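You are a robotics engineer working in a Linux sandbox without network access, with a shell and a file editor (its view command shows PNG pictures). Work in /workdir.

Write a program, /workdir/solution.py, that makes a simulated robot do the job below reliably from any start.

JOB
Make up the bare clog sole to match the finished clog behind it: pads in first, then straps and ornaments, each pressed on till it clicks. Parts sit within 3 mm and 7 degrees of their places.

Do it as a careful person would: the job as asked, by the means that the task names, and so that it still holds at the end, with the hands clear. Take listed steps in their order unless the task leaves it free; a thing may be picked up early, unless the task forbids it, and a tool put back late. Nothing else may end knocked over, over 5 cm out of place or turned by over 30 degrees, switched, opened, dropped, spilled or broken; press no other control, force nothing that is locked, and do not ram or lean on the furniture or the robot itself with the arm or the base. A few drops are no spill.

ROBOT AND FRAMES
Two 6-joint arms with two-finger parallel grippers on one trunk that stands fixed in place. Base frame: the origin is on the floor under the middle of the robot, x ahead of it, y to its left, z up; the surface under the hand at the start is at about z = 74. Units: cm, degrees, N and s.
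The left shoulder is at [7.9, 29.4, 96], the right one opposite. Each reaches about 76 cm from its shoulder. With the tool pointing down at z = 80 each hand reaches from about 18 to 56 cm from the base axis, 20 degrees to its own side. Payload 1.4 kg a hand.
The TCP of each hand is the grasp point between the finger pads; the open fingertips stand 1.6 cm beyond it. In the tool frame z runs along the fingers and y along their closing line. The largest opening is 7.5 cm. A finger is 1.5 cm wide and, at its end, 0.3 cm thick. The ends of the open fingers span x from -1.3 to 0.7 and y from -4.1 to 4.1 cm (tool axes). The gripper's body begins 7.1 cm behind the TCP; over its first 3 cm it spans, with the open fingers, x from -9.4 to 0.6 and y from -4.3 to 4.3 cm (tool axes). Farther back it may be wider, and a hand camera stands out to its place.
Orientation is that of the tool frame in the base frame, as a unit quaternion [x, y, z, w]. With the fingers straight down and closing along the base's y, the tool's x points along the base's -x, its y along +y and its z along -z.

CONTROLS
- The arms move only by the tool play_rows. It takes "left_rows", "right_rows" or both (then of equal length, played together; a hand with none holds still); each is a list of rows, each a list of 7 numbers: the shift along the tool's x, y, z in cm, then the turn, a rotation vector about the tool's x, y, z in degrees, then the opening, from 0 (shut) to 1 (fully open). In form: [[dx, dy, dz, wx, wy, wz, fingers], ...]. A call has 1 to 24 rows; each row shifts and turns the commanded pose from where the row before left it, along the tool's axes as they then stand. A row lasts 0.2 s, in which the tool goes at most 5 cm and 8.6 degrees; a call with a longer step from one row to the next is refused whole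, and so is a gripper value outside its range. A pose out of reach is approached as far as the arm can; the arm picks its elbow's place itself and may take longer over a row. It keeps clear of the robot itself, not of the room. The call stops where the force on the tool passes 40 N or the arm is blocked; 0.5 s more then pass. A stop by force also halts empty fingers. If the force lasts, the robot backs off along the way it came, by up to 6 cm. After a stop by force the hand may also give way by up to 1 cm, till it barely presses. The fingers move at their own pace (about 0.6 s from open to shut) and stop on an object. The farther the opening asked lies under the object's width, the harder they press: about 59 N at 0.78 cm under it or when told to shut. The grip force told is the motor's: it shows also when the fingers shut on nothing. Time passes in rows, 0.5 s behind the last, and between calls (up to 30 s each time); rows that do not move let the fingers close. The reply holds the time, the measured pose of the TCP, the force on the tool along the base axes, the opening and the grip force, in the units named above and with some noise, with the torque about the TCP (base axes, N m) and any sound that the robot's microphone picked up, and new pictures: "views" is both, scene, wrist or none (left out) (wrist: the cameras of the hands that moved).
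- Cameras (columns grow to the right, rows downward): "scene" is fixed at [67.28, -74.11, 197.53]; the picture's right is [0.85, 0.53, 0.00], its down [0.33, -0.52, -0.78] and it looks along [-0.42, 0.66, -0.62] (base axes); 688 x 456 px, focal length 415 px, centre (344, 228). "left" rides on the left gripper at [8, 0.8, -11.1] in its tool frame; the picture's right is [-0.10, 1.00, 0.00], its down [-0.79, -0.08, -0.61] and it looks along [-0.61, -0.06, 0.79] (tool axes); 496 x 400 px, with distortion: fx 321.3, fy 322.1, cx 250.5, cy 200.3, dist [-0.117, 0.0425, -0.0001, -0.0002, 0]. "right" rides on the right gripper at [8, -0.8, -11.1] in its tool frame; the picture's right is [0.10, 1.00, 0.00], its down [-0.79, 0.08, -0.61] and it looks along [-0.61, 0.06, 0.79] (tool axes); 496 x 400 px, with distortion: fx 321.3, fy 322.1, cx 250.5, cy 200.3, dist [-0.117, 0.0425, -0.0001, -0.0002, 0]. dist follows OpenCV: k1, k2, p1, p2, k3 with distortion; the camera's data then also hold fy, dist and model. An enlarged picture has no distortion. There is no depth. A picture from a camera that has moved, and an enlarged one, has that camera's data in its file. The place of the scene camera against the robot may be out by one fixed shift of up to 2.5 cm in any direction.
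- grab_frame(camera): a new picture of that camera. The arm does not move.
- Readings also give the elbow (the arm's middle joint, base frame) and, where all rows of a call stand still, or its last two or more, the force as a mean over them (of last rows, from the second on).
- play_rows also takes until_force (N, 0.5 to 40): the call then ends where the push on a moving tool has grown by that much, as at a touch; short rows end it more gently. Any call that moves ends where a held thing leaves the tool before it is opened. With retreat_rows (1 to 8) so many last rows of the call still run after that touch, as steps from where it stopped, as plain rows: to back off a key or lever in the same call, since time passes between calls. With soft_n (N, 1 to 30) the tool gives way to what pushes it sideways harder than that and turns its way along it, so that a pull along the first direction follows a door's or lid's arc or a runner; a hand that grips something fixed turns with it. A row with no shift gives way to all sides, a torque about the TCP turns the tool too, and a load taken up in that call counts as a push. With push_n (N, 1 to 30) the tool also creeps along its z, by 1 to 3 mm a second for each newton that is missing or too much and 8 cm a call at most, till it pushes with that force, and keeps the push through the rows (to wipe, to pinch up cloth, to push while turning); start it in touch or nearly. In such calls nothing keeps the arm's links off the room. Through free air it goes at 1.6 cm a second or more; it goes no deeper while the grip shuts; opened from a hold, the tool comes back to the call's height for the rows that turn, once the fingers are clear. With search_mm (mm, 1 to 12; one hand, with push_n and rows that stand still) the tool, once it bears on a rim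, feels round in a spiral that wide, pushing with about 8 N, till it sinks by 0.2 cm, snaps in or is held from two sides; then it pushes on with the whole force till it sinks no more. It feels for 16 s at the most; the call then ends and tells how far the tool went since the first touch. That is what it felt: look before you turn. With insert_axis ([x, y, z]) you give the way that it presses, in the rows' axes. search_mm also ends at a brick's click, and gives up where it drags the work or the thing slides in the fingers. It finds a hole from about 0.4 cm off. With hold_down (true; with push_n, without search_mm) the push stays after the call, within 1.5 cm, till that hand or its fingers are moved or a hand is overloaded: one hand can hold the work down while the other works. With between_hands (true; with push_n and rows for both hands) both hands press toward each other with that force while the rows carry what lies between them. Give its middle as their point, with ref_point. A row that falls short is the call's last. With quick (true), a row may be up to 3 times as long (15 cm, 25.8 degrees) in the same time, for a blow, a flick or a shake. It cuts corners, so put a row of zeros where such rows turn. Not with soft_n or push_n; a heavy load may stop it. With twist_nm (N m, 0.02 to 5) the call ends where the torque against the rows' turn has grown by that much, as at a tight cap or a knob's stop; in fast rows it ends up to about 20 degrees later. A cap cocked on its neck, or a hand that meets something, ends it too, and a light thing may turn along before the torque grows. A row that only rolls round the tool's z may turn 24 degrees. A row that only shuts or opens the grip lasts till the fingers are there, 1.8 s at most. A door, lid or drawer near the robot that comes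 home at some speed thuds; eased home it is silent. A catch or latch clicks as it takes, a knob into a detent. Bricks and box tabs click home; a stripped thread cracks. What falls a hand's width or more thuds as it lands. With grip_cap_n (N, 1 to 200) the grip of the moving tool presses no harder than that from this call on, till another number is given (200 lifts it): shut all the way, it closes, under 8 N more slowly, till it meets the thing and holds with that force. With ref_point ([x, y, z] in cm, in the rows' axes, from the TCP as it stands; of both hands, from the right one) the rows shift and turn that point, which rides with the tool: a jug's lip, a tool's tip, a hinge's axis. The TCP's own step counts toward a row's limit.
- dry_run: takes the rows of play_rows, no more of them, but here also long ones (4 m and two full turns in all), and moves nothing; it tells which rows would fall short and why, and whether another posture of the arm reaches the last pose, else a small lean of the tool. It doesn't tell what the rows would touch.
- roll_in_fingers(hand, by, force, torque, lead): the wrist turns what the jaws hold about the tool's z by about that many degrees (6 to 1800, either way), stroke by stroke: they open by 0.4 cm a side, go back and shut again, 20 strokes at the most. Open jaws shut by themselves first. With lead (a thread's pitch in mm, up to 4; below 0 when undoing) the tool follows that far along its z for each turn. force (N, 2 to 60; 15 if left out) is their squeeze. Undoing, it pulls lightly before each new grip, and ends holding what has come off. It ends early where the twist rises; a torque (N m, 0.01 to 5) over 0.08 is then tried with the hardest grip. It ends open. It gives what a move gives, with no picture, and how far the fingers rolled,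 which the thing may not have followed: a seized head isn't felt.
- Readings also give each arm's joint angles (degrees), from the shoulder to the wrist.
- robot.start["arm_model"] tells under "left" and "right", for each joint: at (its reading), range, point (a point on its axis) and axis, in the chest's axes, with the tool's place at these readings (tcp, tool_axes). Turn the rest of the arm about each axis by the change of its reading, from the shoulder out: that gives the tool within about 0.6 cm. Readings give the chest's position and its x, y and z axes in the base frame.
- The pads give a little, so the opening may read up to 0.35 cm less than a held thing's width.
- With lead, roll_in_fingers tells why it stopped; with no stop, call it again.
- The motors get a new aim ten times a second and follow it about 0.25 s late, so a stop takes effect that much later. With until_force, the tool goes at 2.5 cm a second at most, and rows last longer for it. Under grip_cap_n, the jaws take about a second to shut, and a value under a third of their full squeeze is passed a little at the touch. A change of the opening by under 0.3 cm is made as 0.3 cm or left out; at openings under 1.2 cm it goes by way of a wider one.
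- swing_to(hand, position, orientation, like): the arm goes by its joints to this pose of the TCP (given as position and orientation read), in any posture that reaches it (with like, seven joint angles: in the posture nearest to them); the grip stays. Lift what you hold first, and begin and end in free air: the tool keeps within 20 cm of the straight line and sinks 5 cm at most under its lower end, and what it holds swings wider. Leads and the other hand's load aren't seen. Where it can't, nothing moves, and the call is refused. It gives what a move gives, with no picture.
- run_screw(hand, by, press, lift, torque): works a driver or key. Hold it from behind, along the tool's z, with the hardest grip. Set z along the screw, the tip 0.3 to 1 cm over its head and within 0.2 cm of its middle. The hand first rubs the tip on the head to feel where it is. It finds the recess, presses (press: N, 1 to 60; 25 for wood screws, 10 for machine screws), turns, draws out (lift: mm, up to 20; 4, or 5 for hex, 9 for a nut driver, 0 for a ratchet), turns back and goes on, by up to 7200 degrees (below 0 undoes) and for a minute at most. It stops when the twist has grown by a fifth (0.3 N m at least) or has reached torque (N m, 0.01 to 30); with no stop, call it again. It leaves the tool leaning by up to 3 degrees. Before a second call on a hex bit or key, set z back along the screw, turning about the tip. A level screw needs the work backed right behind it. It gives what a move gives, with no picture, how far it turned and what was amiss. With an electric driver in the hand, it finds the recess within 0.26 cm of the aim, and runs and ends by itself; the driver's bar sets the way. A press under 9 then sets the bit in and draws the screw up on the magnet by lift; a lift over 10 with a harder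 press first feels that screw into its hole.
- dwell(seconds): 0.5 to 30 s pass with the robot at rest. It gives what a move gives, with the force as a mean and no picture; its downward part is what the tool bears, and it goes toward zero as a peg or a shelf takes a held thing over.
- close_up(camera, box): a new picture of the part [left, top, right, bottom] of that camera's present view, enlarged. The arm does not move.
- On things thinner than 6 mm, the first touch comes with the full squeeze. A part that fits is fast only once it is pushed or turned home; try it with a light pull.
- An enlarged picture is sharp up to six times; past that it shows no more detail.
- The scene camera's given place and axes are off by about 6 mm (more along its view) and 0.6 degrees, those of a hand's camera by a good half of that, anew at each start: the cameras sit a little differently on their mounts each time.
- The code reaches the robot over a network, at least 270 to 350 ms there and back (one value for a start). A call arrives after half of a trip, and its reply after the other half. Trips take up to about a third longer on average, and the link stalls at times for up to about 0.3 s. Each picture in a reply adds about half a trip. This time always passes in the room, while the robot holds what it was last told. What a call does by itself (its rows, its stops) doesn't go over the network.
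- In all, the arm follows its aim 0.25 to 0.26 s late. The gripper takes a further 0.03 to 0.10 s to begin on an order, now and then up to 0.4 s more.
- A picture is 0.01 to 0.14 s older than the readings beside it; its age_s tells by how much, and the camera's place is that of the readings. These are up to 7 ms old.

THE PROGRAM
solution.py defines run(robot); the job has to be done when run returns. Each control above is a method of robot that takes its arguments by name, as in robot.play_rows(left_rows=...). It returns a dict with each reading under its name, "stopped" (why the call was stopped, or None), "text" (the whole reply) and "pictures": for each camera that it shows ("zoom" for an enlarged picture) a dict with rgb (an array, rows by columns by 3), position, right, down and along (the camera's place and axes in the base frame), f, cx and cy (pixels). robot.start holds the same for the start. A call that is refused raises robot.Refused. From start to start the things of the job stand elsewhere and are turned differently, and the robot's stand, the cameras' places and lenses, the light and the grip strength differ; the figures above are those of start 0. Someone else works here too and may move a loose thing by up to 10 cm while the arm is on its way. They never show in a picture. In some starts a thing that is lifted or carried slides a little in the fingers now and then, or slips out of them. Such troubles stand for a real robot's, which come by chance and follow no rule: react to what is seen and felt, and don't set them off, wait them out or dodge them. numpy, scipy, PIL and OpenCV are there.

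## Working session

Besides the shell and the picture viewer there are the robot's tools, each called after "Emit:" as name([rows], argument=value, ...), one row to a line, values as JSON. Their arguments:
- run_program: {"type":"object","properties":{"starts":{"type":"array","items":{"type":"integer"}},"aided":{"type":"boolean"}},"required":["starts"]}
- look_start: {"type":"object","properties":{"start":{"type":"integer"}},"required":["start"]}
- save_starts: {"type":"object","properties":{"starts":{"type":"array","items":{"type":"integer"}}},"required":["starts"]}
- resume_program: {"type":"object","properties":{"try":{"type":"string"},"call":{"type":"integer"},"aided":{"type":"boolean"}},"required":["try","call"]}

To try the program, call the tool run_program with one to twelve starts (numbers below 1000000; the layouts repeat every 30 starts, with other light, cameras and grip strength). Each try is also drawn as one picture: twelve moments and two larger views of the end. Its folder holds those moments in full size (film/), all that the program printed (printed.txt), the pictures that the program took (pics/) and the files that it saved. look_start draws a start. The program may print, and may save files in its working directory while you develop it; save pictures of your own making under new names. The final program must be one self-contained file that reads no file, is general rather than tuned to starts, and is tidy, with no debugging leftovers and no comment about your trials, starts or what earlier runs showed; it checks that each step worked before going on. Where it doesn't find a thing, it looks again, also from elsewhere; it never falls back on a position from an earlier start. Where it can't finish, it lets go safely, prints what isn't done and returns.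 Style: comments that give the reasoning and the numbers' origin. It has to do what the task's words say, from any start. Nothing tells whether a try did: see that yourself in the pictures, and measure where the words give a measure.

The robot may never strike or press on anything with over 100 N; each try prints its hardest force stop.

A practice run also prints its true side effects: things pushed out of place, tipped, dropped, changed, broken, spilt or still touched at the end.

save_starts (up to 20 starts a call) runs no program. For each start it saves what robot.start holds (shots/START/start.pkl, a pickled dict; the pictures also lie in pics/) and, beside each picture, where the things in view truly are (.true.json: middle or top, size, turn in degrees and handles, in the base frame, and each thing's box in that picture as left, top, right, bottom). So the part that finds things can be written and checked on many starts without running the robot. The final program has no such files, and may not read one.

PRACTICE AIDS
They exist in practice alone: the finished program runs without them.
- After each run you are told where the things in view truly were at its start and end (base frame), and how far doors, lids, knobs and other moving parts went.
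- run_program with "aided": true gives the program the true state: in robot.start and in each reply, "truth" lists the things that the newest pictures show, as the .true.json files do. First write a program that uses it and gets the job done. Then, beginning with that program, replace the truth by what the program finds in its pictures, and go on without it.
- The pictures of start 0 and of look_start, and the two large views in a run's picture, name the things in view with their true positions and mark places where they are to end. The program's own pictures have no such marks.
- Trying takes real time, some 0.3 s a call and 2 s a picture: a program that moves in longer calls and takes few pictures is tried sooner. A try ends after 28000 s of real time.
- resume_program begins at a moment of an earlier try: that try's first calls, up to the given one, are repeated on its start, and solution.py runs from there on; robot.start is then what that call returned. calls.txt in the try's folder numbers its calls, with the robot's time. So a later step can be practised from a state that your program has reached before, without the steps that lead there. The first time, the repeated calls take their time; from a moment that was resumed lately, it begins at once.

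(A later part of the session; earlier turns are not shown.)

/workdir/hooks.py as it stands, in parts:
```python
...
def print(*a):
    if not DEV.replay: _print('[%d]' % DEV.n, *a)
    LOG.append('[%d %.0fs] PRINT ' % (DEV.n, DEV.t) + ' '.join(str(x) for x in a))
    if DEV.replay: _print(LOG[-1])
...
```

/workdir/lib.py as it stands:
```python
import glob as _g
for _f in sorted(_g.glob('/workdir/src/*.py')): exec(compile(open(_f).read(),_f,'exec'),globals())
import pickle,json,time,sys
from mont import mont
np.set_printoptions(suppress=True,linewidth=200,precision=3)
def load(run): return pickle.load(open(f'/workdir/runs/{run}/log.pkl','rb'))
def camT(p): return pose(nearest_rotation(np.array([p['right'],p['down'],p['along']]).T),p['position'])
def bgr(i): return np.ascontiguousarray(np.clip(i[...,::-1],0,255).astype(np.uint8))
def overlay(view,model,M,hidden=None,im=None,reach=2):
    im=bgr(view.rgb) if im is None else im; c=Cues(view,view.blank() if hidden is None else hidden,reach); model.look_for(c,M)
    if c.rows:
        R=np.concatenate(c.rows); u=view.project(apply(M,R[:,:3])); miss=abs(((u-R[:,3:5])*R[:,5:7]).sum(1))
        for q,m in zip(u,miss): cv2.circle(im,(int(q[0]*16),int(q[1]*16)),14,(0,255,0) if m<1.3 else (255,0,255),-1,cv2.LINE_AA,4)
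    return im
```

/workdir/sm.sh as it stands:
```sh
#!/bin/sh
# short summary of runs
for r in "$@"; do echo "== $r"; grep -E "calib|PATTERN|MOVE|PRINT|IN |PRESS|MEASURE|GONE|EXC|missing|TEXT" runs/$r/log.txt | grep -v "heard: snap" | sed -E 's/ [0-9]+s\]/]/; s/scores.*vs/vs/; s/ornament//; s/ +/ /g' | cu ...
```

```bash
cd /workdir && cat src/g_survey.py; cat dev.py hooks.py
```

```text
# ----------------------------------------------------------------------------- getting about and looking


class Survey:
    """Moves the hands through free air, and finds out with their cameras where everything is."""

    # Spots to look at, each seen with about 15 cm around it: first the middle of the mat, then its margins.
    SPOTS = [(44, 12), (30, 8), (58, 10), (56, 34), (42, 36), (28, 34), (28, -12), (42, -12), (56, -12),
             (68, -10), (56, -28), (40, -30), (24, -26), (20, 0), (20, 22), (24, 46), (42, 50), (60, 48),
             (70, 36), (68, 22), (66, 2)]

    def __init__(self, robot):
        self.arms = self.left, self.right = Arm(robot, "left"), Arm(robot, "right")
        self.bench = Bench()
        self.busy = list(self.arms)      # the arms that aren't parked
        self.sole_in_doubt = True

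    def gaps(self, arm, q, opening=None):
        """How far the hand and its load would be from the known things, and above the ceiling."""
        balls = Fingers(max(arm.opening, opening or 0, arm.gap)).balls
        if arm.part:
            balls = np.vstack([balls, moved_balls(arm.held, part_balls(arm.part))])
        balls = moved_balls(arm.tool(q), balls)
        return self.bench.clearance(balls, arm.part), (balls[:, 2] - balls[:, 3]).min() - self.bench.ceiling

    def way_up(self, arm, q, opening=None):
        """Angles that lead from these to above the ceiling.

        Backing out along the fingers keeps their place in the camera's view; where something is in
        the way of that, the hand goes straight up, and beyond its reach it raises the shoulder.
        """
        path = [q]
        while len(path) < 20:
            q = path[-1]
            tool, (gap, over) = arm.tool(q), self.gaps(arm, q, opening)
            if over > 1 and gap > 1.5:
                break
            steps = [arm.solve(goal, q, 1.0) for goal in (tool @ shift(z=-2), shift(z=2) @ tool)] + [q - (0, 2.5, 0, 0, 0, 0)]
            path.append(max((q for q in steps if q is not None), key=lambda q: min(self.gaps(arm, q, opening)[0], 1.5)))
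        return path

    def go(self, arm, path, opening=None):
        arm.follow(path, opening, learn=False)
        if arm.stopped:
            raise Setback("the arm was stopped on its way")

    def travel(self, arm, goal, opening=None):
        """Rise and go to these angles by the joints, with the shoulder raised as far as is needed to clear all."""
        rise = self.way_up(arm, arm.q)
        if len(rise) > 1:
            self.go(arm, rise[1:])
        routes = [(arm.q + up, goal + up) for degrees in (0, 3, 6, 10, 15, 22) for up in [np.array([0, -degrees, 0, 0, 0, 0])]]
        # Close to the shoulder there is no room to raise it: there the hand goes round, 32 cm out and 22 up.
        routes += [(np.r_[arm.q[0], 10, 90, 80, 90, q6], np.r_[goal[0], 10, 90, 80, 90, goal[5]]) for q6 in (arm.q[5], goal[5])]
        best = (-np.inf, None)
        for route in routes:
            path = []
            for a, b in zip((arm.q, *route), (*route, goal)):
                way = difference(arm.tool(b), arm.tool(a))
                count = int(np.ceil(max(np.linalg.norm(way[:3]) / 3, np.abs(b - a).max() / 6.5)))
                path += [a + (b - a) * (i + 1) / count for i in range(count)]
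            room = min(min(np.subtract(self.gaps(arm, q, opening), (1, 0))) - 5 * (not arm.allows(q, 0)) for q in path + [goal])
            best = max(best, (room, path), key=lambda option: option[0])
            if room > 0:
                break
        self.go(arm, best[1] + [goal], opening)

    def use(self, arm):
        """Only one arm is over the work at a time; the other waits beside its shoulder, 22 cm up."""
        for other in self.busy:
            if other is not arm:
                self.travel(other, other.solve(shift(26, 1.37 * other.points[0, 1], BENCH_Z + 23) @ DOWN))
        self.busy = [arm] if arm else []

    def look(self, arm, point, distance, yaw=0, tilt=0, roll=0):
        """A picture with the point a little above the fingertips, from as near the wished angles as can be."""
        out = np.asarray(point) - arm.points[0]
        bearing = np.degrees(np.arctan2(out[1], out[0]))
        for _, more, lean_more, scale in sorted((abs(a) / 2 + abs(b) + 60 * abs(c - 1), a, b, c) for a in (0, -25, 25)
                                                for b in range(-24, 57, 8) for c in (1, 0.85, 1.2, 1.45)):
            tool = turn(z=bearing) @ turn(y=-tilt - lean_more) @ turn(x=roll) @ turn(z=yaw + more) @ DOWN
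            tool = shift(*(point - apply(tool @ arm.mount, scale * distance * unit(np.array([0, -0.3, 1]))))) @ tool
            q = arm.solve(tool)
            if q is not None and tilt + lean_more < 45 and min(self.gaps(arm, q)) > 2:
                self.use(arm)
                self.travel(arm, q, None if arm.part else 0.5)
                shot = arm.shoot()
                self.bench.note_mat(shot)
                return shot
        return None

    def look_at(self, point, distance, yaw=0):
        """As look, with the nearer arm if it can."""
        for arm in sorted(self.arms, key=lambda arm: np.linalg.norm(arm.points[0] - point) - 8 * (arm in self.busy)):
            shot = self.look(arm, point, distance, yaw)
            if shot:
                return shot
        return None

    def shots(self, spots, z=BENCH_Z, distance=32):
        for spot in spots:
            shot = self.look_at(np.array([*spot, z]), distance)
            if shot:
                yield shot

    def find_sole(self):
        sole = self.bench.sole
        spots = ([] if sole.pose is None else [sole.pose[:2, 3]]) + self.SPOTS
        for shot in self.shots(spots, BENCH_Z + SOLE_HEIGHT):
            fit = search_sole(sole, shot)
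            if fit:
                self.sole_in_doubt = False
                return sole.put(fit.place)
        raise Setback("the sole is nowhere to be seen")

    def calibrate(self):
        """Show each camera its own fingers and the sole from seven sides."""
        sole, sightings, finger_fits = self.bench.sole, [], []
        for arm in sorted(self.arms, key=lambda arm: arm not in self.busy):
            for yaw, tilt, roll, distance in ((0, 0, 0, 28), (50, 10, 0, 28), (75, 25, 12, 28), (10, 30, 20, 36),
                                              (-10, 30, -20, 28), (-75, 20, -12, 28), (-45, 0, 0, 34)):
                shot = self.look(arm, sole.pose[:3, 3], distance, yaw, tilt, roll)
                fit = shot and fit_near(sole, shot, sole.pose, (2, 1.5, 3, 4), (24, 16, 10, 6, 4, 3, 2))
                if shot and fit.score < 0.8:
                    fit = search_sole(sole, shot)
                if fit:
                    sightings.append((shot, fit))
                    sole.put(fit.place)
            finger_fits += [(arm, fit) for fit in self.see_fingers(arm)]
        if min(sum(shot.arm is arm for shot, _ in sightings) for arm in self.arms) < 4 or len(finger_fits) < 2:
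            raise Setback("too few of the pictures could be made out")
        place, miss = calibrate(self.arms, sightings, finger_fits)
        sole.put(place)
        if miss > 0.35:      # good pictures agree within 0.2
            raise Setback("the pictures don't agree")
        return True

    def see_fingers(self, arm):
        """Fits of the fingers' outline. Wide open, their distance apart also tells how far away they are."""
        arm.set_fingers(FULL_OPENING)
        shot = arm.shoot()
        tool, spread = inv(arm.mount), (0.4, 0.4, 0.4, 0.3, 0.3, 0.3)
        fit = Fit(shot.fingers, shot.view, tool, tool, spread, (14, 10, 6, 4, 3, 2))
        if fit.score < 0.6:
            return []
        zoom = arm.zoom(shot, arm.tool()[:3, 3], 11)
        return [Fit(zoom.fingers, zoom.view, tool, tool, spread, (4, 3, 2), start=fit.pose)]

    def close_up(self, shot, part, place):
        return shot.arm.zoom(shot, apply(place, part.solid.points.mean(0)), 1.6 * np.ptp(part.solid.points, axis=0).max() + 3)

    def confirm(self, part, shot, place):
        """Refit a likely part in an enlarged picture; gives its pose if it fits well, and better than the other pad."""
        zoom, others = self.close_up(shot, part, place), self.bench.in_front(part, place, shot)
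        rivals = [pad for pad in self.bench.pads if isinstance(part, Pad) and pad is not part and not pad.seated]
        fits = [fit_part(kind, zoom, place, (0.5, 0.2, 1, 10), (12, 8, 5, 3, 2), others) for kind in [part] + rivals]
        return fits[0].place if fits[0].merit > 0.45 and fits[0].merit >= max(fit.merit for fit in fits) else None

    def find_pattern(self, clog):
        """Find the finished clog behind the sole, by way of its red or its blue strap."""
        x, y = self.bench.sole.pose[:2, 3]
        top = BENCH_Z + RISER[2] + SOLE_HEIGHT
        for shot in self.shots([(max(x + 18, 60) + a, y + b) for a in (0, 8, -8) for b in (0, -12, 12)], top):
            guesses = [fit.place @ turn(z=spin) @ inv(strap.seat) for strap in clog.parts[-2:] for spin in (0, 180)
                       for fit in search_part(strap, shot, top - strap.depth)[:1] if lean(fit.place) < 45]
            fits = [fit_near(clog, shot, guess, (1, 0.3, 1, 6), (12, 8, 6, 4, 3, 2)) for guess in guesses]
            fit = max(fits, key=lambda fit: fit.count, default=None)
            if fit and fit.score > 0.45 and fit.count > 50:
                return clog.put(fit.place)
        raise Setback("the finished clog is nowhere to be seen")

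    def read_pattern(self):
        """Read off which strap of the finished clog carries the flower, and how that is turned."""
        bench = self.bench
        pads, straps, (*_, flower) = make_parts()
        clog, half = Sole(pads + straps), np.array(RISER) / 2
        for part in clog.parts:
            part.seated = True
        self.find_pattern(clog)
        bench.pattern = [Block(clog.pose, (-half[0], -half[1], -RISER[2] - SOLE_HEIGHT), (half[0], half[1], 0)),
                         Block(clog.pose, (-0.5, -4.5, 0), (10.2, 4.5, 6.4))]
        bench.ceiling = BENCH_Z + CLOG_HEIGHT
        for distance, yaw in ((24, 0), (30, 30), (30, -30), (38, 0)):
            crown = apply(straps[1].pose, (0, 0, straps[1].height + 1))
            shot = self.look_at(crown, distance, yaw)
            if shot:
                clog.put(fit_near(clog, shot, clog.pose, (1, 0.5, 1, 3), (14, 10, 6, 4, 3, 2)).place)
                zoom = shot.arm.zoom(shot, crown, 13)
                fits = [(fit_part(flower, zoom, strap.pose @ shift(z=strap.height) @ turn(z=spin), (0.5, 0.4, 1, 15),
                                  (20, 12, 8, 5, 3, 2)), i) for i, strap in enumerate(straps) for spin in (0, 15, 30, 45)]
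                fit, chosen = max(fits, key=lambda pair: pair[0].merit)
                if fit.merit > 0.4 and fit.shown > 0.9:
                    break
        else:
            raise Setback("the finished clog's ornaments can't be made out")
        *brass, flower = bench.ornaments
        for i, strap in enumerate(bench.straps):
            ornament = flower if i == chosen else brass.pop()
            ornament.strap, ornament.seat = strap, strap.seat @ shift(z=strap.height + 0.06)
        # From this far the turn reads to about 3 degrees, so the nearest round angle is taken.
        flower.seat = flower.seat @ turn(z=round(wrap(heading(inv(clog.pose) @ fit.place), 60), -1))
        return True

    def missing(self):
        held = [arm.part for arm in self.arms]
        bench = self.bench      # the big parts come first, since they carry brass too
        return [part for part in bench.straps + bench.pads + bench.ornaments if part.pose is None and part not in held]

    def scan(self, shot):
        """Look in a picture for the parts whose place isn't known."""
        bench, sole = self.bench, self.bench.sole
        for part in self.missing():
            fits = search_part(part, shot, BENCH_Z, bench.known())[:3]
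            if part.handled:
                floor = sole.pose[2, 3] - isinstance(part, Pad) * part.depth / 2
                fits = [fit for fit in search_part(part, shot, floor, bench.known(sole)) if sole.bears(fit.place)][:2] + fits
            for fit in fits:
                part.pose = self.confirm(part, shot, fit.place)
                if part.pose is not None:
                    break

    def has_gone(self, thing, colour, shot):
        """Whether a picture shows the place of a thing, but hardly any of its colour there."""
        seen = inv(shot.camera) @ thing.pose
        points = apply(seen, thing.solid.points)
        if points[:, 2].min() < 6 or shot.view.holds(shot.view.project(points)).mean() < 0.7:
            return False
        drawn = thing.solid.paint(shot.view, seen, shot.view.blank())
        shown = drawn & (1 - shot.hidden(self.bench.in_front(thing, thing.pose, shot)))
        return shown.sum() > 0.6 * drawn.sum() and (shown & colour_mask(shot, colour)).sum() < 0.15 * shown.sum()

    def update(self, shot):
        """Someone may have moved things: forget those that a picture shows to be gone, and look for them in it."""
        for part in self.bench.loose():
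            if part.pose is not None and self.has_gone(part, part.colour, shot):
                part.lose(part.pose[:3, 3])
        self.scan(shot)

    def find_parts(self, wanted):
        """Look for the missing parts, first where they were last. Only `wanted` has to be found."""
        spots = [part.last for part in self.missing() if part.last is not None]
        shots = self.shots(spots + self.SPOTS * (wanted.pose is None))
        while self.missing() and (shot := next(shots, None)):
            self.scan(shot)
        for part in self.missing():
            part.last = None
        if wanted.pose is None:
            raise Setback("it is nowhere to be seen")




# ============================== dev harness (not part of the final program)
import pickle, time, traceback, os, sys
np.set_printoptions(suppress=True, linewidth=200, precision=2)
class DEV:
    replies = []; fits = []; n = 0; truth = {}; job = None; t = 0; replay = False
class Rec:
    def __init__(s, robot):
        s.robot = robot; s.start = robot.start; s.Refused = getattr(robot, 'Refused', Exception); s.keep('start', {}, robot.start)
    def keep(s, name, kw, r):
        d = dict(r); DEV.t = r.get('time_s', DEV.t)
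        if r.get('truth'):
            for nm in {t['name'] for t in r['truth']}: DEV.truth[nm] = [t for t in r['truth'] if t['name'] == nm]
            DEV.fresh = {t['name'] for t in r['truth']}
        DEV.n = len(DEV.replies)
        if not DEV.replay:
            d['pictures'] = {k: {**p, 'rgb': cv2.imencode('.png', p['rgb'], [16, 1])[1]} for k, p in (r.get('pictures') or {}).items()}
        DEV.replies.append((name, kw, d))
        if name != 'start':
            for l in r.get('text', '').split('\n'):
                if l and not l.startswith(('left_', 'right_', 'time', 'chest', 'left joints', 'right joints', 'stops so far')) and name == 'play_rows': say('   TEXT', l[:200])
    def __getattr__(s, name):
        def call(**kw):
            r = getattr(s.robot, name)(**kw); s.keep(name, kw, r); return r
        return call
LOG = []
def say(*a):
    LOG.append('[%d %.0fs] ' % (DEV.n, DEV.t) + ' '.join(str(x) for x in a))
    if DEV.replay: print(LOG[-1])
TN = {'long pad': 'long clog pad', 'round pad': 'round clog pad', 'yellow strap': 'yellow clog strap', 'red strap': 'red clog strap', 'blue strap': 'blue clog strap'}
def centre(thing, place):
    if isinstance(thing, Sole): return apply(place, (0, 0, -1.7))
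    return apply(place, (0, 0, (thing.height + .55) / 2 if isinstance(thing, Strap) else .45 if isinstance(thing, Ornament) else .4))
def vs_truth(thing, place):
    nm = 'bare clog sole' if isinstance(thing, Sole) else TN.get(thing.name, thing.name); c = centre(thing, place)
    if nm not in DEV.truth: return ''
    t = min(DEV.truth[nm], key=lambda t: np.linalg.norm(c - t['centre']))
    return 'vs truth%s %s yaw %.1f/%s tilt %s' % ('' if nm in DEV.fresh else '(old)', c - t['centre'], heading(place), t['yaw'], t['tilt'])
_fit_near = fit_near
def fit_near(thing, shot, place, spread, reaches, others=()):
    f = _fit_near(thing, shot, place, spread, reaches, others); DEV.fits.append((DEV.n, thing, shot, f, shot.hidden(others) if DEV.replay else None)) if DEV.replay else None
    return f
def hook(cls, name, after=None, before=None):
    old = getattr(cls, name) if not isinstance(cls, dict) else cls[name]
    def new(*a, **k):
        if before: before(*a, **k)
        r = old(*a, **k)
        if after: after(r, *a, **k)
        return r
    if isinstance(cls, dict): cls[name] = new
    else: setattr(cls, name, new)
_run = run
def run(robot):
    t0 = time.process_time()
    try: _run(Rec(robot))
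    except Exception: say('EXC', traceback.format_exc()[-1500:]); print('EXC', traceback.format_exc()[-600:])
    if not DEV.replay:
        pickle.dump(DEV.replies, open('replies.pkl', 'wb')); open('log.txt', 'w').write('\n'.join(LOG))
    print('cpu %.0f' % (time.process_time() - t0))
def dbg(thing, shot, fit):
    if DEV.replay: DEV.fits.append((DEV.n, thing, shot, fit, shot.hidden()))
class Hybrid:
    """recorded replies up to call n, then the live robot"""
    def __init__(s, robot, run, n):
        s.R = pickle.load(open('/workdir/runs/%s/replies.pkl' % run, 'rb'))[:n + 1]; s.i = 0; s.robot = robot; s.start = s.dec(s.R[0][2]); s.Refused = robot.Refused
    def dec(s, r): return {**r, 'pictures': {k: {**p, 'rgb': cv2.imdecode(p['rgb'], 1)} for k, p in r['pictures'].items()}}
    def __getattr__(s, name):
        def call(**kw):
            s.i += 1
            if s.i < len(s.R):
                assert s.R[s.i][0] == name, ('DIVERGED', s.i, name)
                if s.i == len(s.R) - 1 and getattr(DEV, 'cut', None): DEV.cut_now = True
                return s.dec(s.R[s.i][2])
            return getattr(s.robot, name)(**kw)
        return call
def resume(run_, n):
    global run
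    inner = run
    def run(robot): inner(Hybrid(robot, run_, n))
def snap(name, shot): cv2.imwrite(name + '.png', np.clip(shot.view.rgb[..., ::-1], 0, 255).astype(np.uint8))
def _cal(r, arms, sightings, ff):
    say('calib miss %.2f' % r[1], 'n', len(sightings), 'scores', [round(f.score, 2) for _, f in sightings], 'fing', [round(f.score, 2) for _, f in ff], vs_truth(DEV.job.bench.sole, r[0]))
    for a in arms: say('   ', a.side, a.offsets, a.foot, unstep(inv(a.given_mount) @ a.mount))
hook(globals(), 'calibrate', _cal)
hook(Survey, '__init__', lambda r, s, robot: setattr(DEV, 'job', s))
hook(Survey, 'read_pattern', lambda r, s: say('PATTERN', s.bench.pattern[0].pose[:3, 3], '%.1f' % heading(s.bench.pattern[0].pose), [(o.name[:3], o.strap.name[:3], round(float(heading(o.seat)), 1)) for o in s.bench.ornaments]))
hook(Survey, 'confirm', lambda r, s, part, shot, place: say('  confirm', part.name, place[:3, 3], 'REJECTED' if r is None else 'lean %.0f ' % lean(r) + vs_truth(part, r)))
hook(Survey, 'find_parts', lambda r, s, wanted: s.missing() and say('find_parts missing', [p.name for p in s.missing()]))
hook(Survey, 'find_sole', lambda r, s: say('find_sole', s.bench.sole.pose[:3, 3], '%.1f' % heading(s.bench.sole.pose)))
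hook(Survey, 'has_gone', lambda r, s, thing, colour, shot: r and say('GONE', getattr(thing, 'name', 'sole')))
hook(Planner, 'next_move', lambda m, s, part: say('MOVE', part.name, part.pose[:2, 3], 'lean %.0f' % lean(part.pose), m.arm.side, 'tilt %.0f' % (180 - lean(part.pose @ m.grasp.tool)), 'width', m.grasp.width, 'home' if m.kind == 'seat' else m.kind + ' to %s lean %.0f' % (m.to[:2, 3], lean(m.to))))
hook(Job, 'see_held', lambda r, s, arm, *a: say('  held gap %.2f' % arm.gap, unstep(arm.held @ DEV.grasp.tool), 'score %.2f' % r.score, vs_truth(arm.part, arm.tool() @ arm.held)))
hook(Job, 'feel_height', lambda r, s, arm, part, *a: say('  felt z %.2f seen %.2f' % (part.pose[2, 3], DEV.z0)), lambda s, arm, part, *a: setattr(DEV, 'z0', part.pose[2, 3]))
hook(Job, 'grip', before=lambda s, part, move, *a: setattr(DEV, 'grasp', move.grasp))
hook(Job, 'see_sole', lambda r, s, *a: say('  sole', s.bench.sole.pose[:3, 3], '%.1f score %.2f' % (heading(s.bench.sole.pose), DEV.lastfit.score), vs_truth(s.bench.sole, s.bench.sole.pose)))
hook(Job, 'offset', lambda r, s, arm, seat: say('    off', r, 'load %.1f' % arm.load))
hook(Job, 'feel_in', lambda r, s, arm, seat: say('IN', arm.part.name, 'steps', DEV.n - DEV.n0), lambda s, arm, seat: setattr(DEV, 'n0', DEV.n))
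hook(Job, 'lies_flat', lambda r, s, pad: say('MEASURE', pad.name, r, *([unstep(inv(pad.pose) @ DEV.lastfit.place), 'score %.2f' % DEV.lastfit.score] if r else [])))
hook(Job, 'let_go', before=lambda s, arm, opening: say('  let go, load %.1f gap %.2f' % (arm.load, arm.gap)))
hook(Fit, '__init__', lambda r, s, *a, **k: setattr(DEV, 'lastfit', s))
hook(Arm, 'touch_down', lambda r, arm, far: say('  touch_down', r, 'load %.1f' % arm.load, 'clicked' if arm.clicked else ''))
hook(Arm, "settle_at", lambda r, arm, goal: say("  settle", r, "steps", DEV.n - DEV.n2, difference(arm.tool(), goal)), lambda *a: setattr(DEV, "n2", DEV.n))
def _press(r, arm, point, hardest):
    say('PRESS', [round(d[arm.side + '_wrist_force'][2]) for nm, _, d in DEV.replies[DEV.n1 + 1:]], 'CLICK' if arm.clicked else 'no click', 'STOPPED' if arm.stopped else '')
hook(Arm, 'press', _press, lambda *a: setattr(DEV, 'n1', DEV.n))
_print = print
def print(*a):
    if not DEV.replay: _print('[%d]' % DEV.n, *a)
    LOG.append('[%d %.0fs] PRINT ' % (DEV.n, DEV.t) + ' '.join(str(x) for x in a))
    if DEV.replay: _print(LOG[-1])
def say(*a):
    LOG.append('[%d %.0fs] ' % (DEV.n, DEV.t) + ' '.join(str(x) for x in a))
    if DEV.replay: _print(LOG[-1])
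hook(Job, 'grip', lambda r, s, part, move, *a: say('  gripped gap %.2f of %.2f' % (move.arm.gap, move.grasp.width), vs_truth(part, part.pose)))
```

```bash
cd /workdir && ./sm.sh 026_start19 | head -50; echo; grep -n "" runs/026_start19/log.txt | sed -n 1,200p | grep -n -A14 "pull" | cut -c1-190 | head -50
```

```text
== 026_start19
[44] calib miss 0.12 n 14 vs truth [ 0.41 -0.38 0. ] yaw -86.5/-86.0 tilt 0
[50] PATTERN [78.97 10.25 80.99] -91.0 [('bra', 'blu', 0.0), ('bra', 'yel', 0.0), ('flo', 'red', -30.0)]
[67] MOVE long pad [65.81 2.48] lean 1 right tilt 47 width 5.7212236845843805 pull to [65.41 0.52] lean 1
[75] PRINT The long pad: the way down is no longer free.
[79] PRINT The long pad: no arm reaches it.
[81] PRINT The long pad: no arm reaches it.
[83] PRINT The long pad: no arm reaches it.
[85] PRINT The long pad: no arm reaches it.
[87] PRINT The long pad: no arm reaches it.
[89] PRINT The long pad: no arm reaches it.
[91] PRINT The long pad: no arm reaches it.
[93] PRINT The long pad: no arm reaches it.
[95] PRINT The long pad: no arm reaches it.
[97] PRINT The long pad: no arm reaches it.
[99] PRINT The long pad: no arm reaches it.
[101] PRINT The long pad: no arm reaches it.
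[103] PRINT The long pad: no arm reaches it.
[105] PRINT The long pad: no arm reaches it.
[107] PRINT The long pad: no arm reaches it.
[107] PRINT The long pad is given up.
[108] PRINT Not done: long pad, round pad, yellow strap, red strap, blue strap, brass , brass ornament, flower ornament.

15:15:[67 100s] MOVE long pad [65.81  2.48] lean 1 right tilt 47 width 5.7212236845843805 pull to [65.41  0.52] lean 1
16-16:[75 113s]   confirm long pad [65.74  2.71 73.75] lean 2 vs truth [ 0.73 -0.2  -0.38] yaw 104.2/-80.0 tilt 0
17-17:[75 113s] PRINT The long pad: the way down is no longer free.
18-18:[79 123s] find_sole [54.21  8.17 77.38] -86.5
19-19:[79 123s] PRINT The long pad: no arm reaches it.
20-20:[81 128s] find_sole [54.29  8.03 77.36] -86.5
21-21:[81 128s] PRINT The long pad: no arm reaches it.
22-22:[83 133s] find_sole [54.32  7.99 77.42] -86.5
23-23:[83 133s] PRINT The long pad: no arm reaches it.
24-24:[85 138s] find_sole [54.28  8.   77.37] -86.4
25-25:[85 138s] PRINT The long pad: no arm reaches it.
26-26:[87 143s] find_sole [54.3   8.04 77.36] -86.4
27-27:[87 143s] PRINT The long pad: no arm reaches it.
28-28:[89 148s] find_sole [54.36  8.04 77.41] -86.4
29-29:[89 148s] PRINT The long pad: no arm reaches it.
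```

```bash
cd /workdir && ./sm.sh 026_start25 | head -60
```

```text
== 026_start25
[40] calib miss 0.11 n 14 vs truth [0.34 0.93 0. ] yaw -83.9/-84.0 tilt 0
[46] PATTERN [77.99 16.56 81.49] -91.8 [('bra', 'blu', 0.0), ('bra', 'yel', 0.0), ('flo', 'red', -30.0)]
[65] MOVE long pad [52.89 -3.48] lean 1 left tilt 23 width 6.2 home
[71] PRINT The long pad: it was not where it had been seen.
[74] MOVE long pad [56.46 -7.43] lean 2 right tilt 31 width 6.2 carry to [44. -4.] lean 0
[114] MOVE long pad [44.03 -4.01] lean 0 left tilt 16 width 4.0 home
[155] IN long pad steps 10
[166] MEASURE long pad True [-0.05 0.21 0. -0.02 -0.02 -0.11] score 0.98
[184] PRESS [4, 8, 10, 14, 15, 18, 1] no click 
[189] MEASURE long pad True [-0.09 0.13 -0.01 -0.04 0. 0.11] score 0.99
[189] MOVE round pad [66.2 5.01] lean 0 left tilt 39 width 5.0 carry to [44. 24.] lean 0
[242] MOVE round pad [44.07 24.05] lean 0 left tilt 0 width 4.2 home
[283] IN round pad steps 12
[291] MEASURE round pad True [-0. -0.04 0. 0.01 -0. -2.9 ] score 0.93
[310] PRESS [7, 9, 10, 14, 17, 20, 1] no click 
[315] MEASURE round pad True [-0.01 -0.04 0.01 0.01 0. -2.44] score 0.73
[315] MOVE yellow strap [57.34 32.11] lean 0 left tilt 23 width 2.0 home
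[348] IN yellow strap steps 11
[358] PRESS [7, 9, 12, 13, 17, -1] CLICK 
[361] MOVE red strap [57.51 46.58] lean 90 left tilt 0 width 0.4 carry to [56. 36.] lean 90
[402] MOVE red strap [55.95 35.83] lean 90 left tilt 46 width 0.4 carry to [55.95 35.82] lean 6
[408] PRINT The red strap: it was not where it had been seen.
[414] MOVE red strap [56.11 35.65] lean 90 left tilt 46 width 0.4 carry to [56.11 35.65] lean 6
[419] PRINT The red strap: it was not where it had been seen.
[425] MOVE red strap [56.11 35.76] lean 90 left tilt 46 width 0.4 carry to [56.11 35.76] lean 6
[430] PRINT The red strap: it was not where it had been seen.
[436] MOVE red strap [56.09 35.63] lean 90 left tilt 46 width 0.4 carry to [56.09 35.63] lean 6
[441] PRINT The red strap: it was not where it had been seen.
[447] MOVE red strap [56.1 35.65] lean 90 left tilt 46 width 0.4 carry to [56.11 35.65] lean 6
[452] PRINT The red strap: it was not where it had been seen.
[458] MOVE red strap [56.07 35.7 ] lean 90 left tilt 46 width 0.4 carry to [56.08 35.7 ] lean 6
[463] PRINT The red strap: it was not where it had been seen.
[469] MOVE red strap [56.1 35.64] lean 90 left tilt 46 width 0.4 carry to [56.1 35.63] lean 6
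[474] PRINT The red strap: it was not where it had been seen.
[480] MOVE red strap [56.11 35.66] lean 90 left tilt 46 width 0.4 carry to [56.11 35.66] lean 6
[485] PRINT The red strap: it was not where it had been seen.
[491] MOVE red strap [56.12 35.7 ] lean 90 left tilt 46 width 0.4 carry to [56.12 35.7 ] lean 6
[496] PRINT The red strap: it was not where it had been seen.
[502] MOVE red strap [56.11 35.59] lean 90 left tilt 46 width 0.4 carry to [56.11 35.58] lean 6
[507] PRINT The red strap: it was not where it had been seen.
[513] MOVE red strap [56.12 35.6 ] lean 90 left tilt 46 width 0.4 carry to [56.13 35.6 ] lean 6
[518] PRINT The red strap: it was not where it had been seen.
[524] MOVE red strap [56.12 35.64] lean 90 left tilt 46 width 0.4 carry to [56.13 35.63] lean 6
[529] PRINT The red strap: it was not where it had been seen.
[535] MOVE red strap [56.1 35.72] lean 90 left tilt 46 width 0.4 carry to [56.11 35.72] lean 6
[540] PRINT The red strap: it was not where it had been seen.
[546] MOVE red strap [56.07 35.68] lean 90 left tilt 46 width 0.4 carry to [56.08 35.67] lean 6
[551] PRINT The red strap: it was not where it had been seen.
[557] MOVE red strap [56.11 35.63] lean 90 left tilt 46 width 0.4 carry to [56.11 35.63] lean 6
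[562] PRINT The red strap: it was not where it had been seen.
[562] PRINT The red strap is given up.
[564] PRINT Not done: red strap, blue strap, brass , brass ornament, flower ornament.
```

```bash
cd /workdir && awk -F'[][ ]' '$2>=380 && $2<=430' runs/026_start25/log.txt | cut -c1-200; cat replay.py
```

```text
[382 495s]   held gap 0.36 [ 0.13 -0.04 -0.09 -0.59 -1.25  0.36] score 0.67 vs truth [ 0.18  1.03 -0.01] yaw 161.2/-26.0 tilt 90
[399 517s]   touch_down True load 3.9 
[399 517s]   let go, load 3.9 gap 0.36
[402 521s] MOVE red strap [55.95 35.83] lean 90 left tilt 46 width 0.4 carry to [55.95 35.82] lean 6
[406 528s]   confirm red strap [56.2  35.75 74.98] lean 90 vs truth [0.28 1.03 0.01] yaw 100.3/-132.0 tilt 90
[408 532s] PRINT The red strap: it was not where it had been seen.
[411 538s] find_sole [54.33 15.64 77.43] -83.9
[414 541s]   confirm red strap [56.13 35.62 74.96] lean 90 vs truth [ 0.23  0.93 -0.04] yaw 75.0/-132.0 tilt 90
[414 541s] MOVE red strap [56.11 35.65] lean 90 left tilt 46 width 0.4 carry to [56.11 35.65] lean 6
[417 546s]   confirm red strap [56.2  35.73 75.01] lean 90 vs truth [0.29 1.01 0.03] yaw 109.4/-132.0 tilt 90
[419 549s] PRINT The red strap: it was not where it had been seen.
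[422 555s] find_sole [54.31 15.66 77.39] -83.9
[425 558s]   confirm red strap [56.15 35.73 74.95] lean 90 vs truth [ 0.23  1.03 -0.  ] yaw 81.6/-132.0 tilt 90
[425 558s] MOVE red strap [56.11 35.76] lean 90 left tilt 46 width 0.4 carry to [56.11 35.76] lean 6
[428 564s]   confirm red strap [56.21 35.75 75.  ] lean 90 vs truth [0.26 1.02 0.03] yaw 97.9/-132.0 tilt 90
[430 567s] PRINT The red strap: it was not where it had been seen.
"""python3 replay.py RUN  : run the current src offline on the recorded replies; import for DEV.fits / show()"""
exec(open('/workdir/lib.py').read())
for _f in('dev.py','hooks.py'): exec(compile(open('/workdir/'+_f).read(),_f,'exec'),globals())
class End(BaseException): pass
def dec(r): return {**r,'pictures':{k:{**p,'rgb':cv2.imdecode(p['rgb'],1)} for k,p in r['pictures'].items()}}
class Fake:
    class Refused(Exception): pass
    def __init__(s,run,upto): s.R=pickle.load(open(f'/workdir/runs/{run}/replies.pkl','rb')); s.start=dec(s.R[0][2]); s.i=0; s.upto=upto
    def __getattr__(s,name):
        def call(**kw):
            s.i+=1
            if s.i>=len(s.R) or s.i>s.upto: raise End
            if s.R[s.i][0]!=name: print('DIVERGED at',s.i,name,s.R[s.i][0]); raise End
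            return dec(s.R[s.i][2])
        return call
def replay(r,upto=1e9):
    DEV.replay=True
    try: run(Fake(r,upto))
    except End: pass
def show(calls,out='v/a.png',cols=3,scale=1,best=True):
    ims=[];labs=[]
    for n in calls:
        F=[f for f in DEV.fits if f[0]==n]
        if not F:
            ims.append(bgr(list(DEV.replies[n][2]['pictures'].values())[0]['rgb']));labs.append(n);continue
        im=bgr(F[0][2].view.rgb); by={}
        for f in F:
            k=id(f[1]) if best else id(f)
            if k not in by or f[3].count>=by[k][3].count*.9: by[k]=f
        for _,thing,shot,f,hid in by.values(): overlay(shot.view,thing,f.pose,hid,im)
        ims.append(im); labs.append('%d '%n+' '.join('%.2f'%f[3].score for f in by.values()))
    cv2.imwrite(out,mont(ims,cols,scale,labs))
if __name__=='__main__':
    calls=[int(c) for c in sys.argv[2:]]
    if calls:
        import io,contextlib
        with contextlib.redirect_stdout(io.StringIO()): replay(sys.argv[1],max(calls))
        show(calls)
    else: replay(sys.argv[1])
```

```bash
cd /workdir && python3 replay.py 026_start25 405 406 408 413 414 419 && echo ok
```

```text
ok
```

View /workdir/v/a.png

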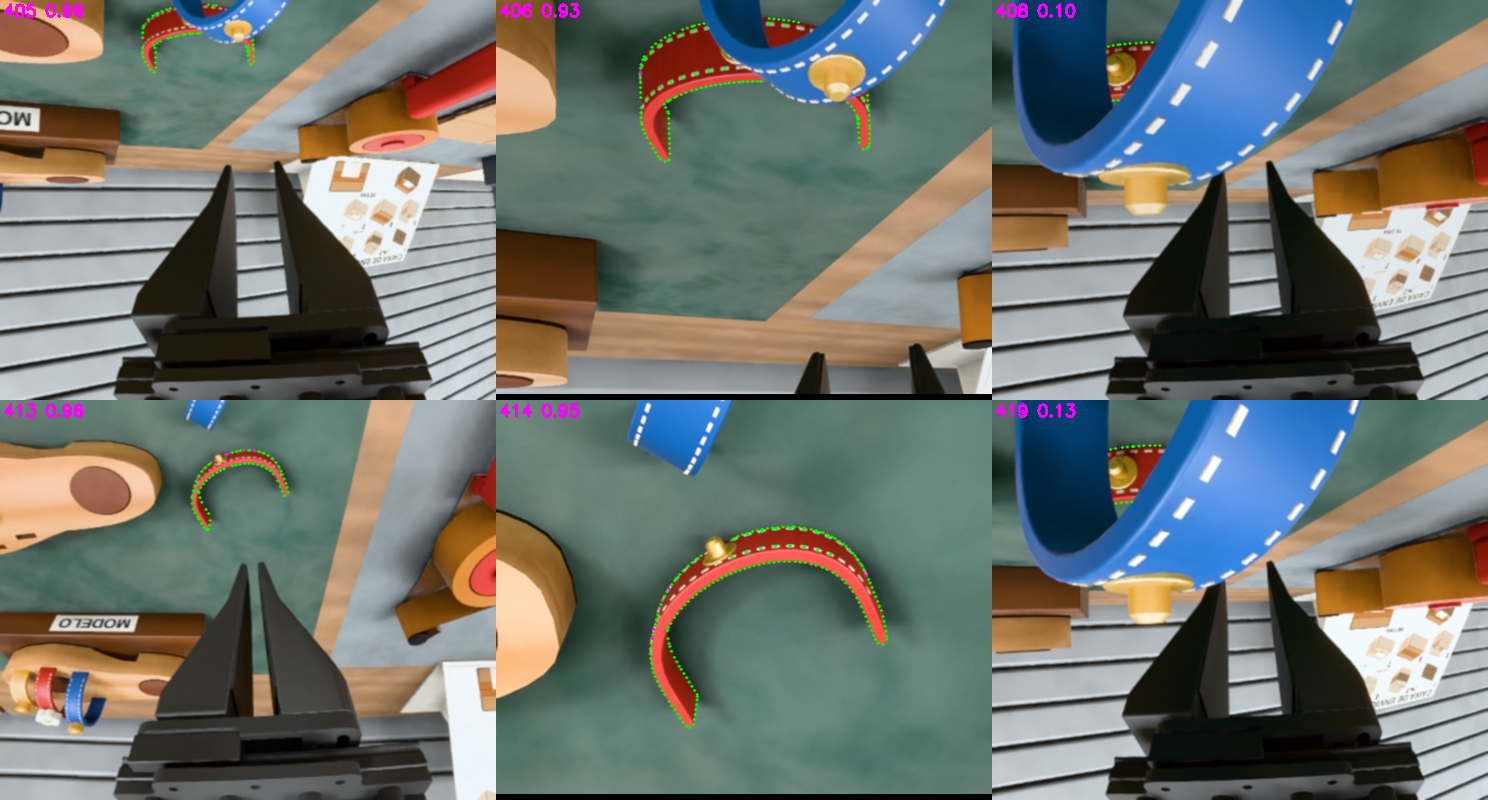

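```bash
cd /workdir && cat t55.py && python3 t55.py $(ls runs | grep -E "^0(18|2[0-6])") 2>&1 | cut -c1-170 | tail -70
```

```text
"""true place of each pad in the sole's frame, whenever it changes, while in the recess"""
import pickle,sys,glob,numpy as np
for d in sorted(sum([glob.glob(f'runs/{r}*') for r in sys.argv[1:]],[])):
    try: R=pickle.load(open(d+'/replies.pkl','rb'))
    except Exception: continue
    for nm in('long clog pad','round clog pad'):
        out=[];last=None
        for i,(_,kw,r) in enumerate(R):
            T={t['name']:t for t in r.get('truth') or []}
            if nm in T and 'bare clog sole' in T:
                s,p=T['bare clog sole'],T[nm]; a=np.radians(s['yaw']); v=np.subtract(p['centre'],s['centre'])
                x,y=v[0]*np.cos(a)+v[1]*np.sin(a),-v[0]*np.sin(a)+v[1]*np.cos(a)
                if 1.2<v[2]<2.15 and abs(y)<1:
                    k='%.2f,%.2f z%.1f t%d y%d'%(x,y,v[2]-1.5,p['tilt'],(p['yaw']-s['yaw']+90)%180-90)
                    if k!=last: out.append((i,k)); last=k
        if out: print(d[5:],nm[:5],' | '.join('%d: %s'%o for o in (out if len(out)<7 else out[:4]+out[-2:])))
018_start1 long  90: 5.11,0.14 z0.6 t1 y0 | 91: 5.10,0.23 z0.5 t1 y0 | 94: 5.10,0.23 z0.3 t1 y0 | 95: 5.10,0.23 z0.0 t0 y1 | 231: 5.11,0.15 z0.0 t0 y1 | 274: 5.00,0.24 z0
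018_start1 round 152: -8.03,-0.14 z0.6 t1 y0 | 153: -8.04,-0.04 z0.4 t1 y0 | 154: -8.04,-0.04 z0.0 t0 y2 | 168: -7.94,-0.03 z0.0 t0 y2 | 231: -7.91,-0.19 z0.0 t0 y2 | 274
020_start0 long  96: 4.93,0.26 z0.6 t0 y0 | 99: 5.36,0.13 z0.6 t0 y0 | 103: 5.34,0.23 z0.6 t0 y0 | 106: 5.24,0.21 z0.6 t0 y0 | 442: 5.26,0.02 z0.0 t0 y-1 | 494: 5.25,0.12
020_start0 round 179: -7.99,-0.19 z0.6 t0 y1 | 185: -7.99,-0.19 z0.6 t0 y2 | 197: -7.99,-0.19 z0.6 t0 y1 | 199: -7.89,-0.17 z0.6 t0 y1 | 651: -7.97,-0.15 z0.0 t0 y0 | 738
020_start2 long  94: 5.22,0.05 z0.5 t0 y1 | 97: 5.31,0.16 z0.4 t0 y1 | 98: 5.31,0.16 z0.3 t0 y1 | 102: 5.30,0.26 z0.3 t0 y1 | 104: 5.31,0.16 z0.0 t0 y1 | 463: 5.31,0.16 z
020_start2 round 168: -8.11,-0.21 z0.6 t0 y1 | 171: -8.00,-0.30 z0.4 t0 y1 | 173: -8.00,-0.30 z0.0 t0 y1 | 185: -8.01,-0.20 z0.0 t0 y1
020_start3 long  96: 5.04,-0.01 z0.6 t1 y0 | 97: 4.94,-0.00 z0.6 t1 y0 | 98: 5.18,0.37 z0.6 t0 y0 | 102: 5.07,0.28 z0.6 t0 y0 | 542: 5.07,0.28 z0.0 t0 y1 | 557: 5.17,0.27
020_start3 round 206: -7.91,-0.44 z0.5 t1 y0 | 207: -7.90,-0.34 z0.5 t1 y0 | 210: -7.90,-0.34 z0.4 t1 y0 | 211: -7.89,-0.24 z0.4 t1 y0 | 534: -7.96,-0.03 z0.0 t0 y1 | 542
021_start21 long  281: 5.15,-0.10 z0.6 t1 y0 | 282: 5.12,-0.00 z0.5 t1 y0 | 285: 5.16,0.22 z0.4 t1 y0 | 286: 5.12,-0.00 z0.2 t1 y0 | 708: 5.12,0.09 z0.0 t0 y0 | 714: 5.12
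021_start21 round 435: -8.07,-0.27 z0.4 t1 y0 | 436: -7.95,-0.34 z0.3 t1 y0 | 440: -7.98,-0.24 z0.3 t1 y0 | 441: -7.95,-0.34 z0.2 t1 y0 | 714: -8.03,0.12 z0.0 t0 y0 | 830
021_start24 long  113: 5.33,-0.04 z0.6 t1 y-1 | 114: 5.43,-0.03 z0.6 t1 y-1 | 117: 5.10,0.23 z0.5 t2 y-1 | 119: 5.10,0.23 z0.5 t1 y-1 | 727: 5.01,0.12 z0.0 t0 y-1 | 843: 
021_start24 round 350: -8.21,-0.36 z0.6 t0 y0 | 352: -8.13,-0.15 z0.6 t0 y0 | 355: -7.95,0.07 z0.6 t1 y0 | 357: -8.02,-0.24 z0.5 t0 y0 | 660: -7.84,-0.02 z0.0 t0 y-1 | 72
021_start25 long  108: 5.02,-0.03 z0.6 t1 y0 | 111: 5.02,-0.03 z0.6 t0 y0 | 112: 5.15,0.16 z0.5 t0 y0 | 113: 5.15,0.16 z0.4 t0 y0 | 120: 5.24,0.15 z0.0 t0 y0 | 133: 5.26,
024_start13 long  101: 5.31,-0.03 z0.6 t1 y-3 | 102: 5.21,0.06 z0.6 t1 y-3 | 104: 5.11,0.06 z0.6 t1 y-3 | 110: 5.20,0.16 z0.5 t1 y-3 | 167: 5.20,0.16 z0.1 t2 y-3 | 168: 5
024_start21 long  180: 5.06,-0.13 z0.6 t0 y0 | 185: 5.12,-0.00 z0.6 t0 y0 | 186: 5.19,0.12 z0.5 t0 y0 | 187: 5.22,0.03 z0.5 t0 y0 | 199: 5.22,0.03 z0.5 t0 y0 | 205: 5.22,
024_start25 long  112: 5.13,0.06 z0.4 t0 y0 | 128: 5.13,0.06 z0.1 t2 y0 | 132: 5.13,0.06 z0.0 t1 y0 | 436: 5.13,0.06 z0.1 t1 y0 | 619: 5.13,0.06 z0.1 t1 y0 | 621: 5.13,0.
024_start25 round 220: -8.06,-0.16 z0.6 t1 y3 | 222: -7.97,-0.27 z0.5 t1 y3 | 223: -7.97,-0.27 z0.3 t0 y3 | 224: -7.87,-0.28 z0.3 t0 y3 | 437: -7.95,-0.07 z-0.1 t1 y2 | 4
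026_start13 long  266: 5.12,-0.04 z0.6 t1 y0 | 267: 5.21,0.06 z0.6 t1 y0 | 268: 5.21,0.06 z0.5 t1 y0 | 279: 5.21,0.06 z0.4 t1 y0 | 363: 5.15,0.98 z0.2 t29 y0 | 365: 5.16,
026_start21 long  162: 5.06,-0.13 z0.6 t0 y0 | 163: 5.00,0.06 z0.6 t0 y0 | 164: 5.22,0.03 z0.3 t0 y0 | 165: 5.12,-0.00 z0.3 t0 y0 | 995: 5.16,0.22 z0.0 t0 y0 | 1005: 5.13
026_start21 round 445: -7.98,-0.24 z0.5 t1 y-1 | 448: -7.98,-0.24 z0.3 t1 y-1 | 449: -7.91,-0.12 z0.2 t1 y-1 | 450: -8.01,-0.15 z0.1 t1 y-1 | 692: -8.04,-0.05 z0.0 t0 y-1
026_start25 long  149: 5.23,0.05 z0.5 t1 y0 | 150: 5.24,0.15 z0.5 t0 y0 | 151: 5.05,0.17 z0.5 t1 y0 | 152: 5.16,0.26 z0.5 t0 y0 | 349: 5.15,0.16 z0.0 t0 y0 | 357: 5.16,0.
026_start25 round 278: -8.04,0.04 z0.6 t0 y0 | 281: -8.05,-0.06 z0.6 t0 y0 | 282: -7.96,-0.17 z0.5 t0 y0 | 283: -7.97,-0.27 z0.2 t1 y0 | 286: -7.97,-0.27 z0.1 t2 y0 | 305
```

```bash
cd /workdir && cat > t56.py <<'E'
"""series of long pad states in the sole's frame (yaw mod 360), with load and grip"""
import pickle,sys,glob,numpy as np
for d in sorted(sum([glob.glob(f'runs/{r}*') for r in sys.argv[1:]],[])):
    try: R=pickle.load(open(d+'/replies.pkl','rb'))
    except Exception: continue
    for nm in('long clog pad',):
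        out=[];last=None
        for i,(_,kw,r) in enumerate(R):
            T={t['name']:t for t in r.get('truth') or []}
            if nm in T and 'bare clog sole' in T:
                s,p=T['bare clog sole'],T[nm]; a=np.radians(s['yaw']); v=np.subtract(p['centre'],s['centre'])
                x,y=v[0]*np.cos(a)+v[1]*np.sin(a),-v[0]*np.sin(a)+v[1]*np.cos(a)
                if 1.2<v[2]<2.15 and abs(y)<1:
                    k='z%.1f t%d y%d'%(v[2]-1.5,p['tilt'],(p['yaw']-s['yaw']+90)%360-90)
                    if k!=last: out.append((i,k)); last=k
        if out: print(d[5:],' | '.join('%d: %s'%o for o in out[:14]))
E
python3 t56.py 018 020 021 024 026 | cut -c1-330; python3 - <<'E'
import pickle
R=pickle.load(open('/workdir/runs/026_start13/replies.pkl','rb'))
for i in (279,300): print([t for t in R[i][2]['truth'] if 'long' in t['name'] or 'bare' in t['name']])
E
```

```text
018_start1 90: z0.6 t1 y180 | 91: z0.5 t1 y180 | 94: z0.3 t1 y180 | 95: z0.0 t0 y181 | 227: z0.0 t0 y180 | 230: z0.0 t0 y181
020_start0 96: z0.6 t0 y0 | 112: z0.0 t0 y0 | 317: z0.0 t0 y-1 | 380: z0.0 t0 y0 | 442: z0.0 t0 y-1
020_start2 94: z0.5 t0 y1 | 97: z0.4 t0 y1 | 98: z0.3 t0 y1 | 104: z0.0 t0 y1 | 463: z0.0 t0 y0
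020_start3 96: z0.6 t1 y0 | 98: z0.6 t0 y0 | 105: z0.5 t0 y0 | 107: z0.5 t1 y0 | 109: z0.0 t0 y1
021_start21 281: z0.6 t1 y0 | 282: z0.5 t1 y0 | 285: z0.4 t1 y0 | 286: z0.2 t1 y0 | 306: z0.0 t0 y0 | 519: z0.0 t0 y-1 | 527: z0.0 t0 y0 | 714: z0.0 t0 y-1
021_start24 113: z0.6 t1 y179 | 117: z0.5 t2 y179 | 119: z0.5 t1 y179 | 123: z0.6 t1 y179 | 131: z0.6 t0 y179 | 132: z0.5 t0 y179 | 133: z0.5 t1 y179 | 140: z0.6 t0 y179 | 146: z0.6 t1 y180 | 148: z0.6 t1 y179 | 150: z0.6 t0 y179 | 154: z0.5 t0 y179 | 155: z0.5 t1 y179 | 157: z0.0 t0 y178
021_start25 108: z0.6 t1 y0 | 111: z0.6 t0 y0 | 112: z0.5 t0 y0 | 113: z0.4 t0 y0 | 115: z0.2 t0 y0 | 119: z0.2 t1 y0 | 120: z0.0 t0 y0
024_start13 101: z0.6 t1 y-3 | 110: z0.5 t1 y-3 | 126: z0.4 t1 y-3 | 127: z0.3 t3 y-3 | 128: z0.2 t6 y-4 | 129: z0.2 t5 y-4 | 131: z0.2 t5 y-3 | 167: z0.1 t2 y-3
024_start21 180: z0.6 t0 y0 | 186: z0.5 t0 y0 | 205: z0.0 t0 y0
024_start25 112: z0.4 t0 y0 | 128: z0.1 t2 y0 | 132: z0.0 t1 y0 | 436: z0.1 t1 y0 | 437: z0.0 t0 y0 | 438: z0.0 t1 y0 | 619: z0.1 t1 y0 | 621: z0.0 t1 y0
026_start13 266: z0.6 t1 y180 | 268: z0.5 t1 y180 | 279: z0.4 t1 y180 | 300: z0.4 t1 y179 | 306: z0.4 t1 y180 | 307: z0.5 t3 y180 | 308: z0.4 t3 y180 | 310: z0.4 t5 y180 | 311: z0.3 t2 y180 | 313: z0.4 t2 y180 | 314: z0.3 t6 y179 | 315: z0.4 t17 y180 | 317: z0.1 t31 y180 | 321: z0.4 t16 y179
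026_start21 162: z0.6 t0 y0 | 164: z0.3 t0 y0 | 211: z0.1 t4 y0 | 251: z0.0 t0 y0 | 587: z0.0 t0 y1 | 594: z0.0 t0 y0
026_start25 149: z0.5 t1 y0 | 150: z0.5 t0 y0 | 151: z0.5 t1 y0 | 152: z0.5 t0 y0 | 154: z0.4 t0 y0 | 155: z0.2 t0 y0 | 182: z0.0 t1 y0 | 183: z0.0 t0 y0
[{'name': 'bare clog sole', 'centre': [59.3, 7.9, 75.7], 'size': [25.0, 9.5, 3.4], 'yaw': -94.0, 'tilt': 0, 'foot_top_z': [74.0, 77.4]}, {'name': 'long clog pad', 'centre': [59.0, 2.7, 77.6], 'size': [6.2, 4.0, 0.8], 'yaw': 86.0, 'tilt': 1, 'foot_top_z': [77.2, 78.1]}]
[{'name': 'bare clog sole', 'centre': [59.3, 7.9, 75.7], 'size': [25.0, 9.5, 3.4], 'yaw': -93.0, 'tilt': 0, 'foot_top_z': [74.0, 77.4]}, {'name': 'long clog pad', 'centre': [59.0, 2.7, 77.6], 'size': [6.2, 4.0, 0.8], 'yaw': 86.0, 'tilt': 1, 'foot_top_z': [77.2, 78.1]}]
```

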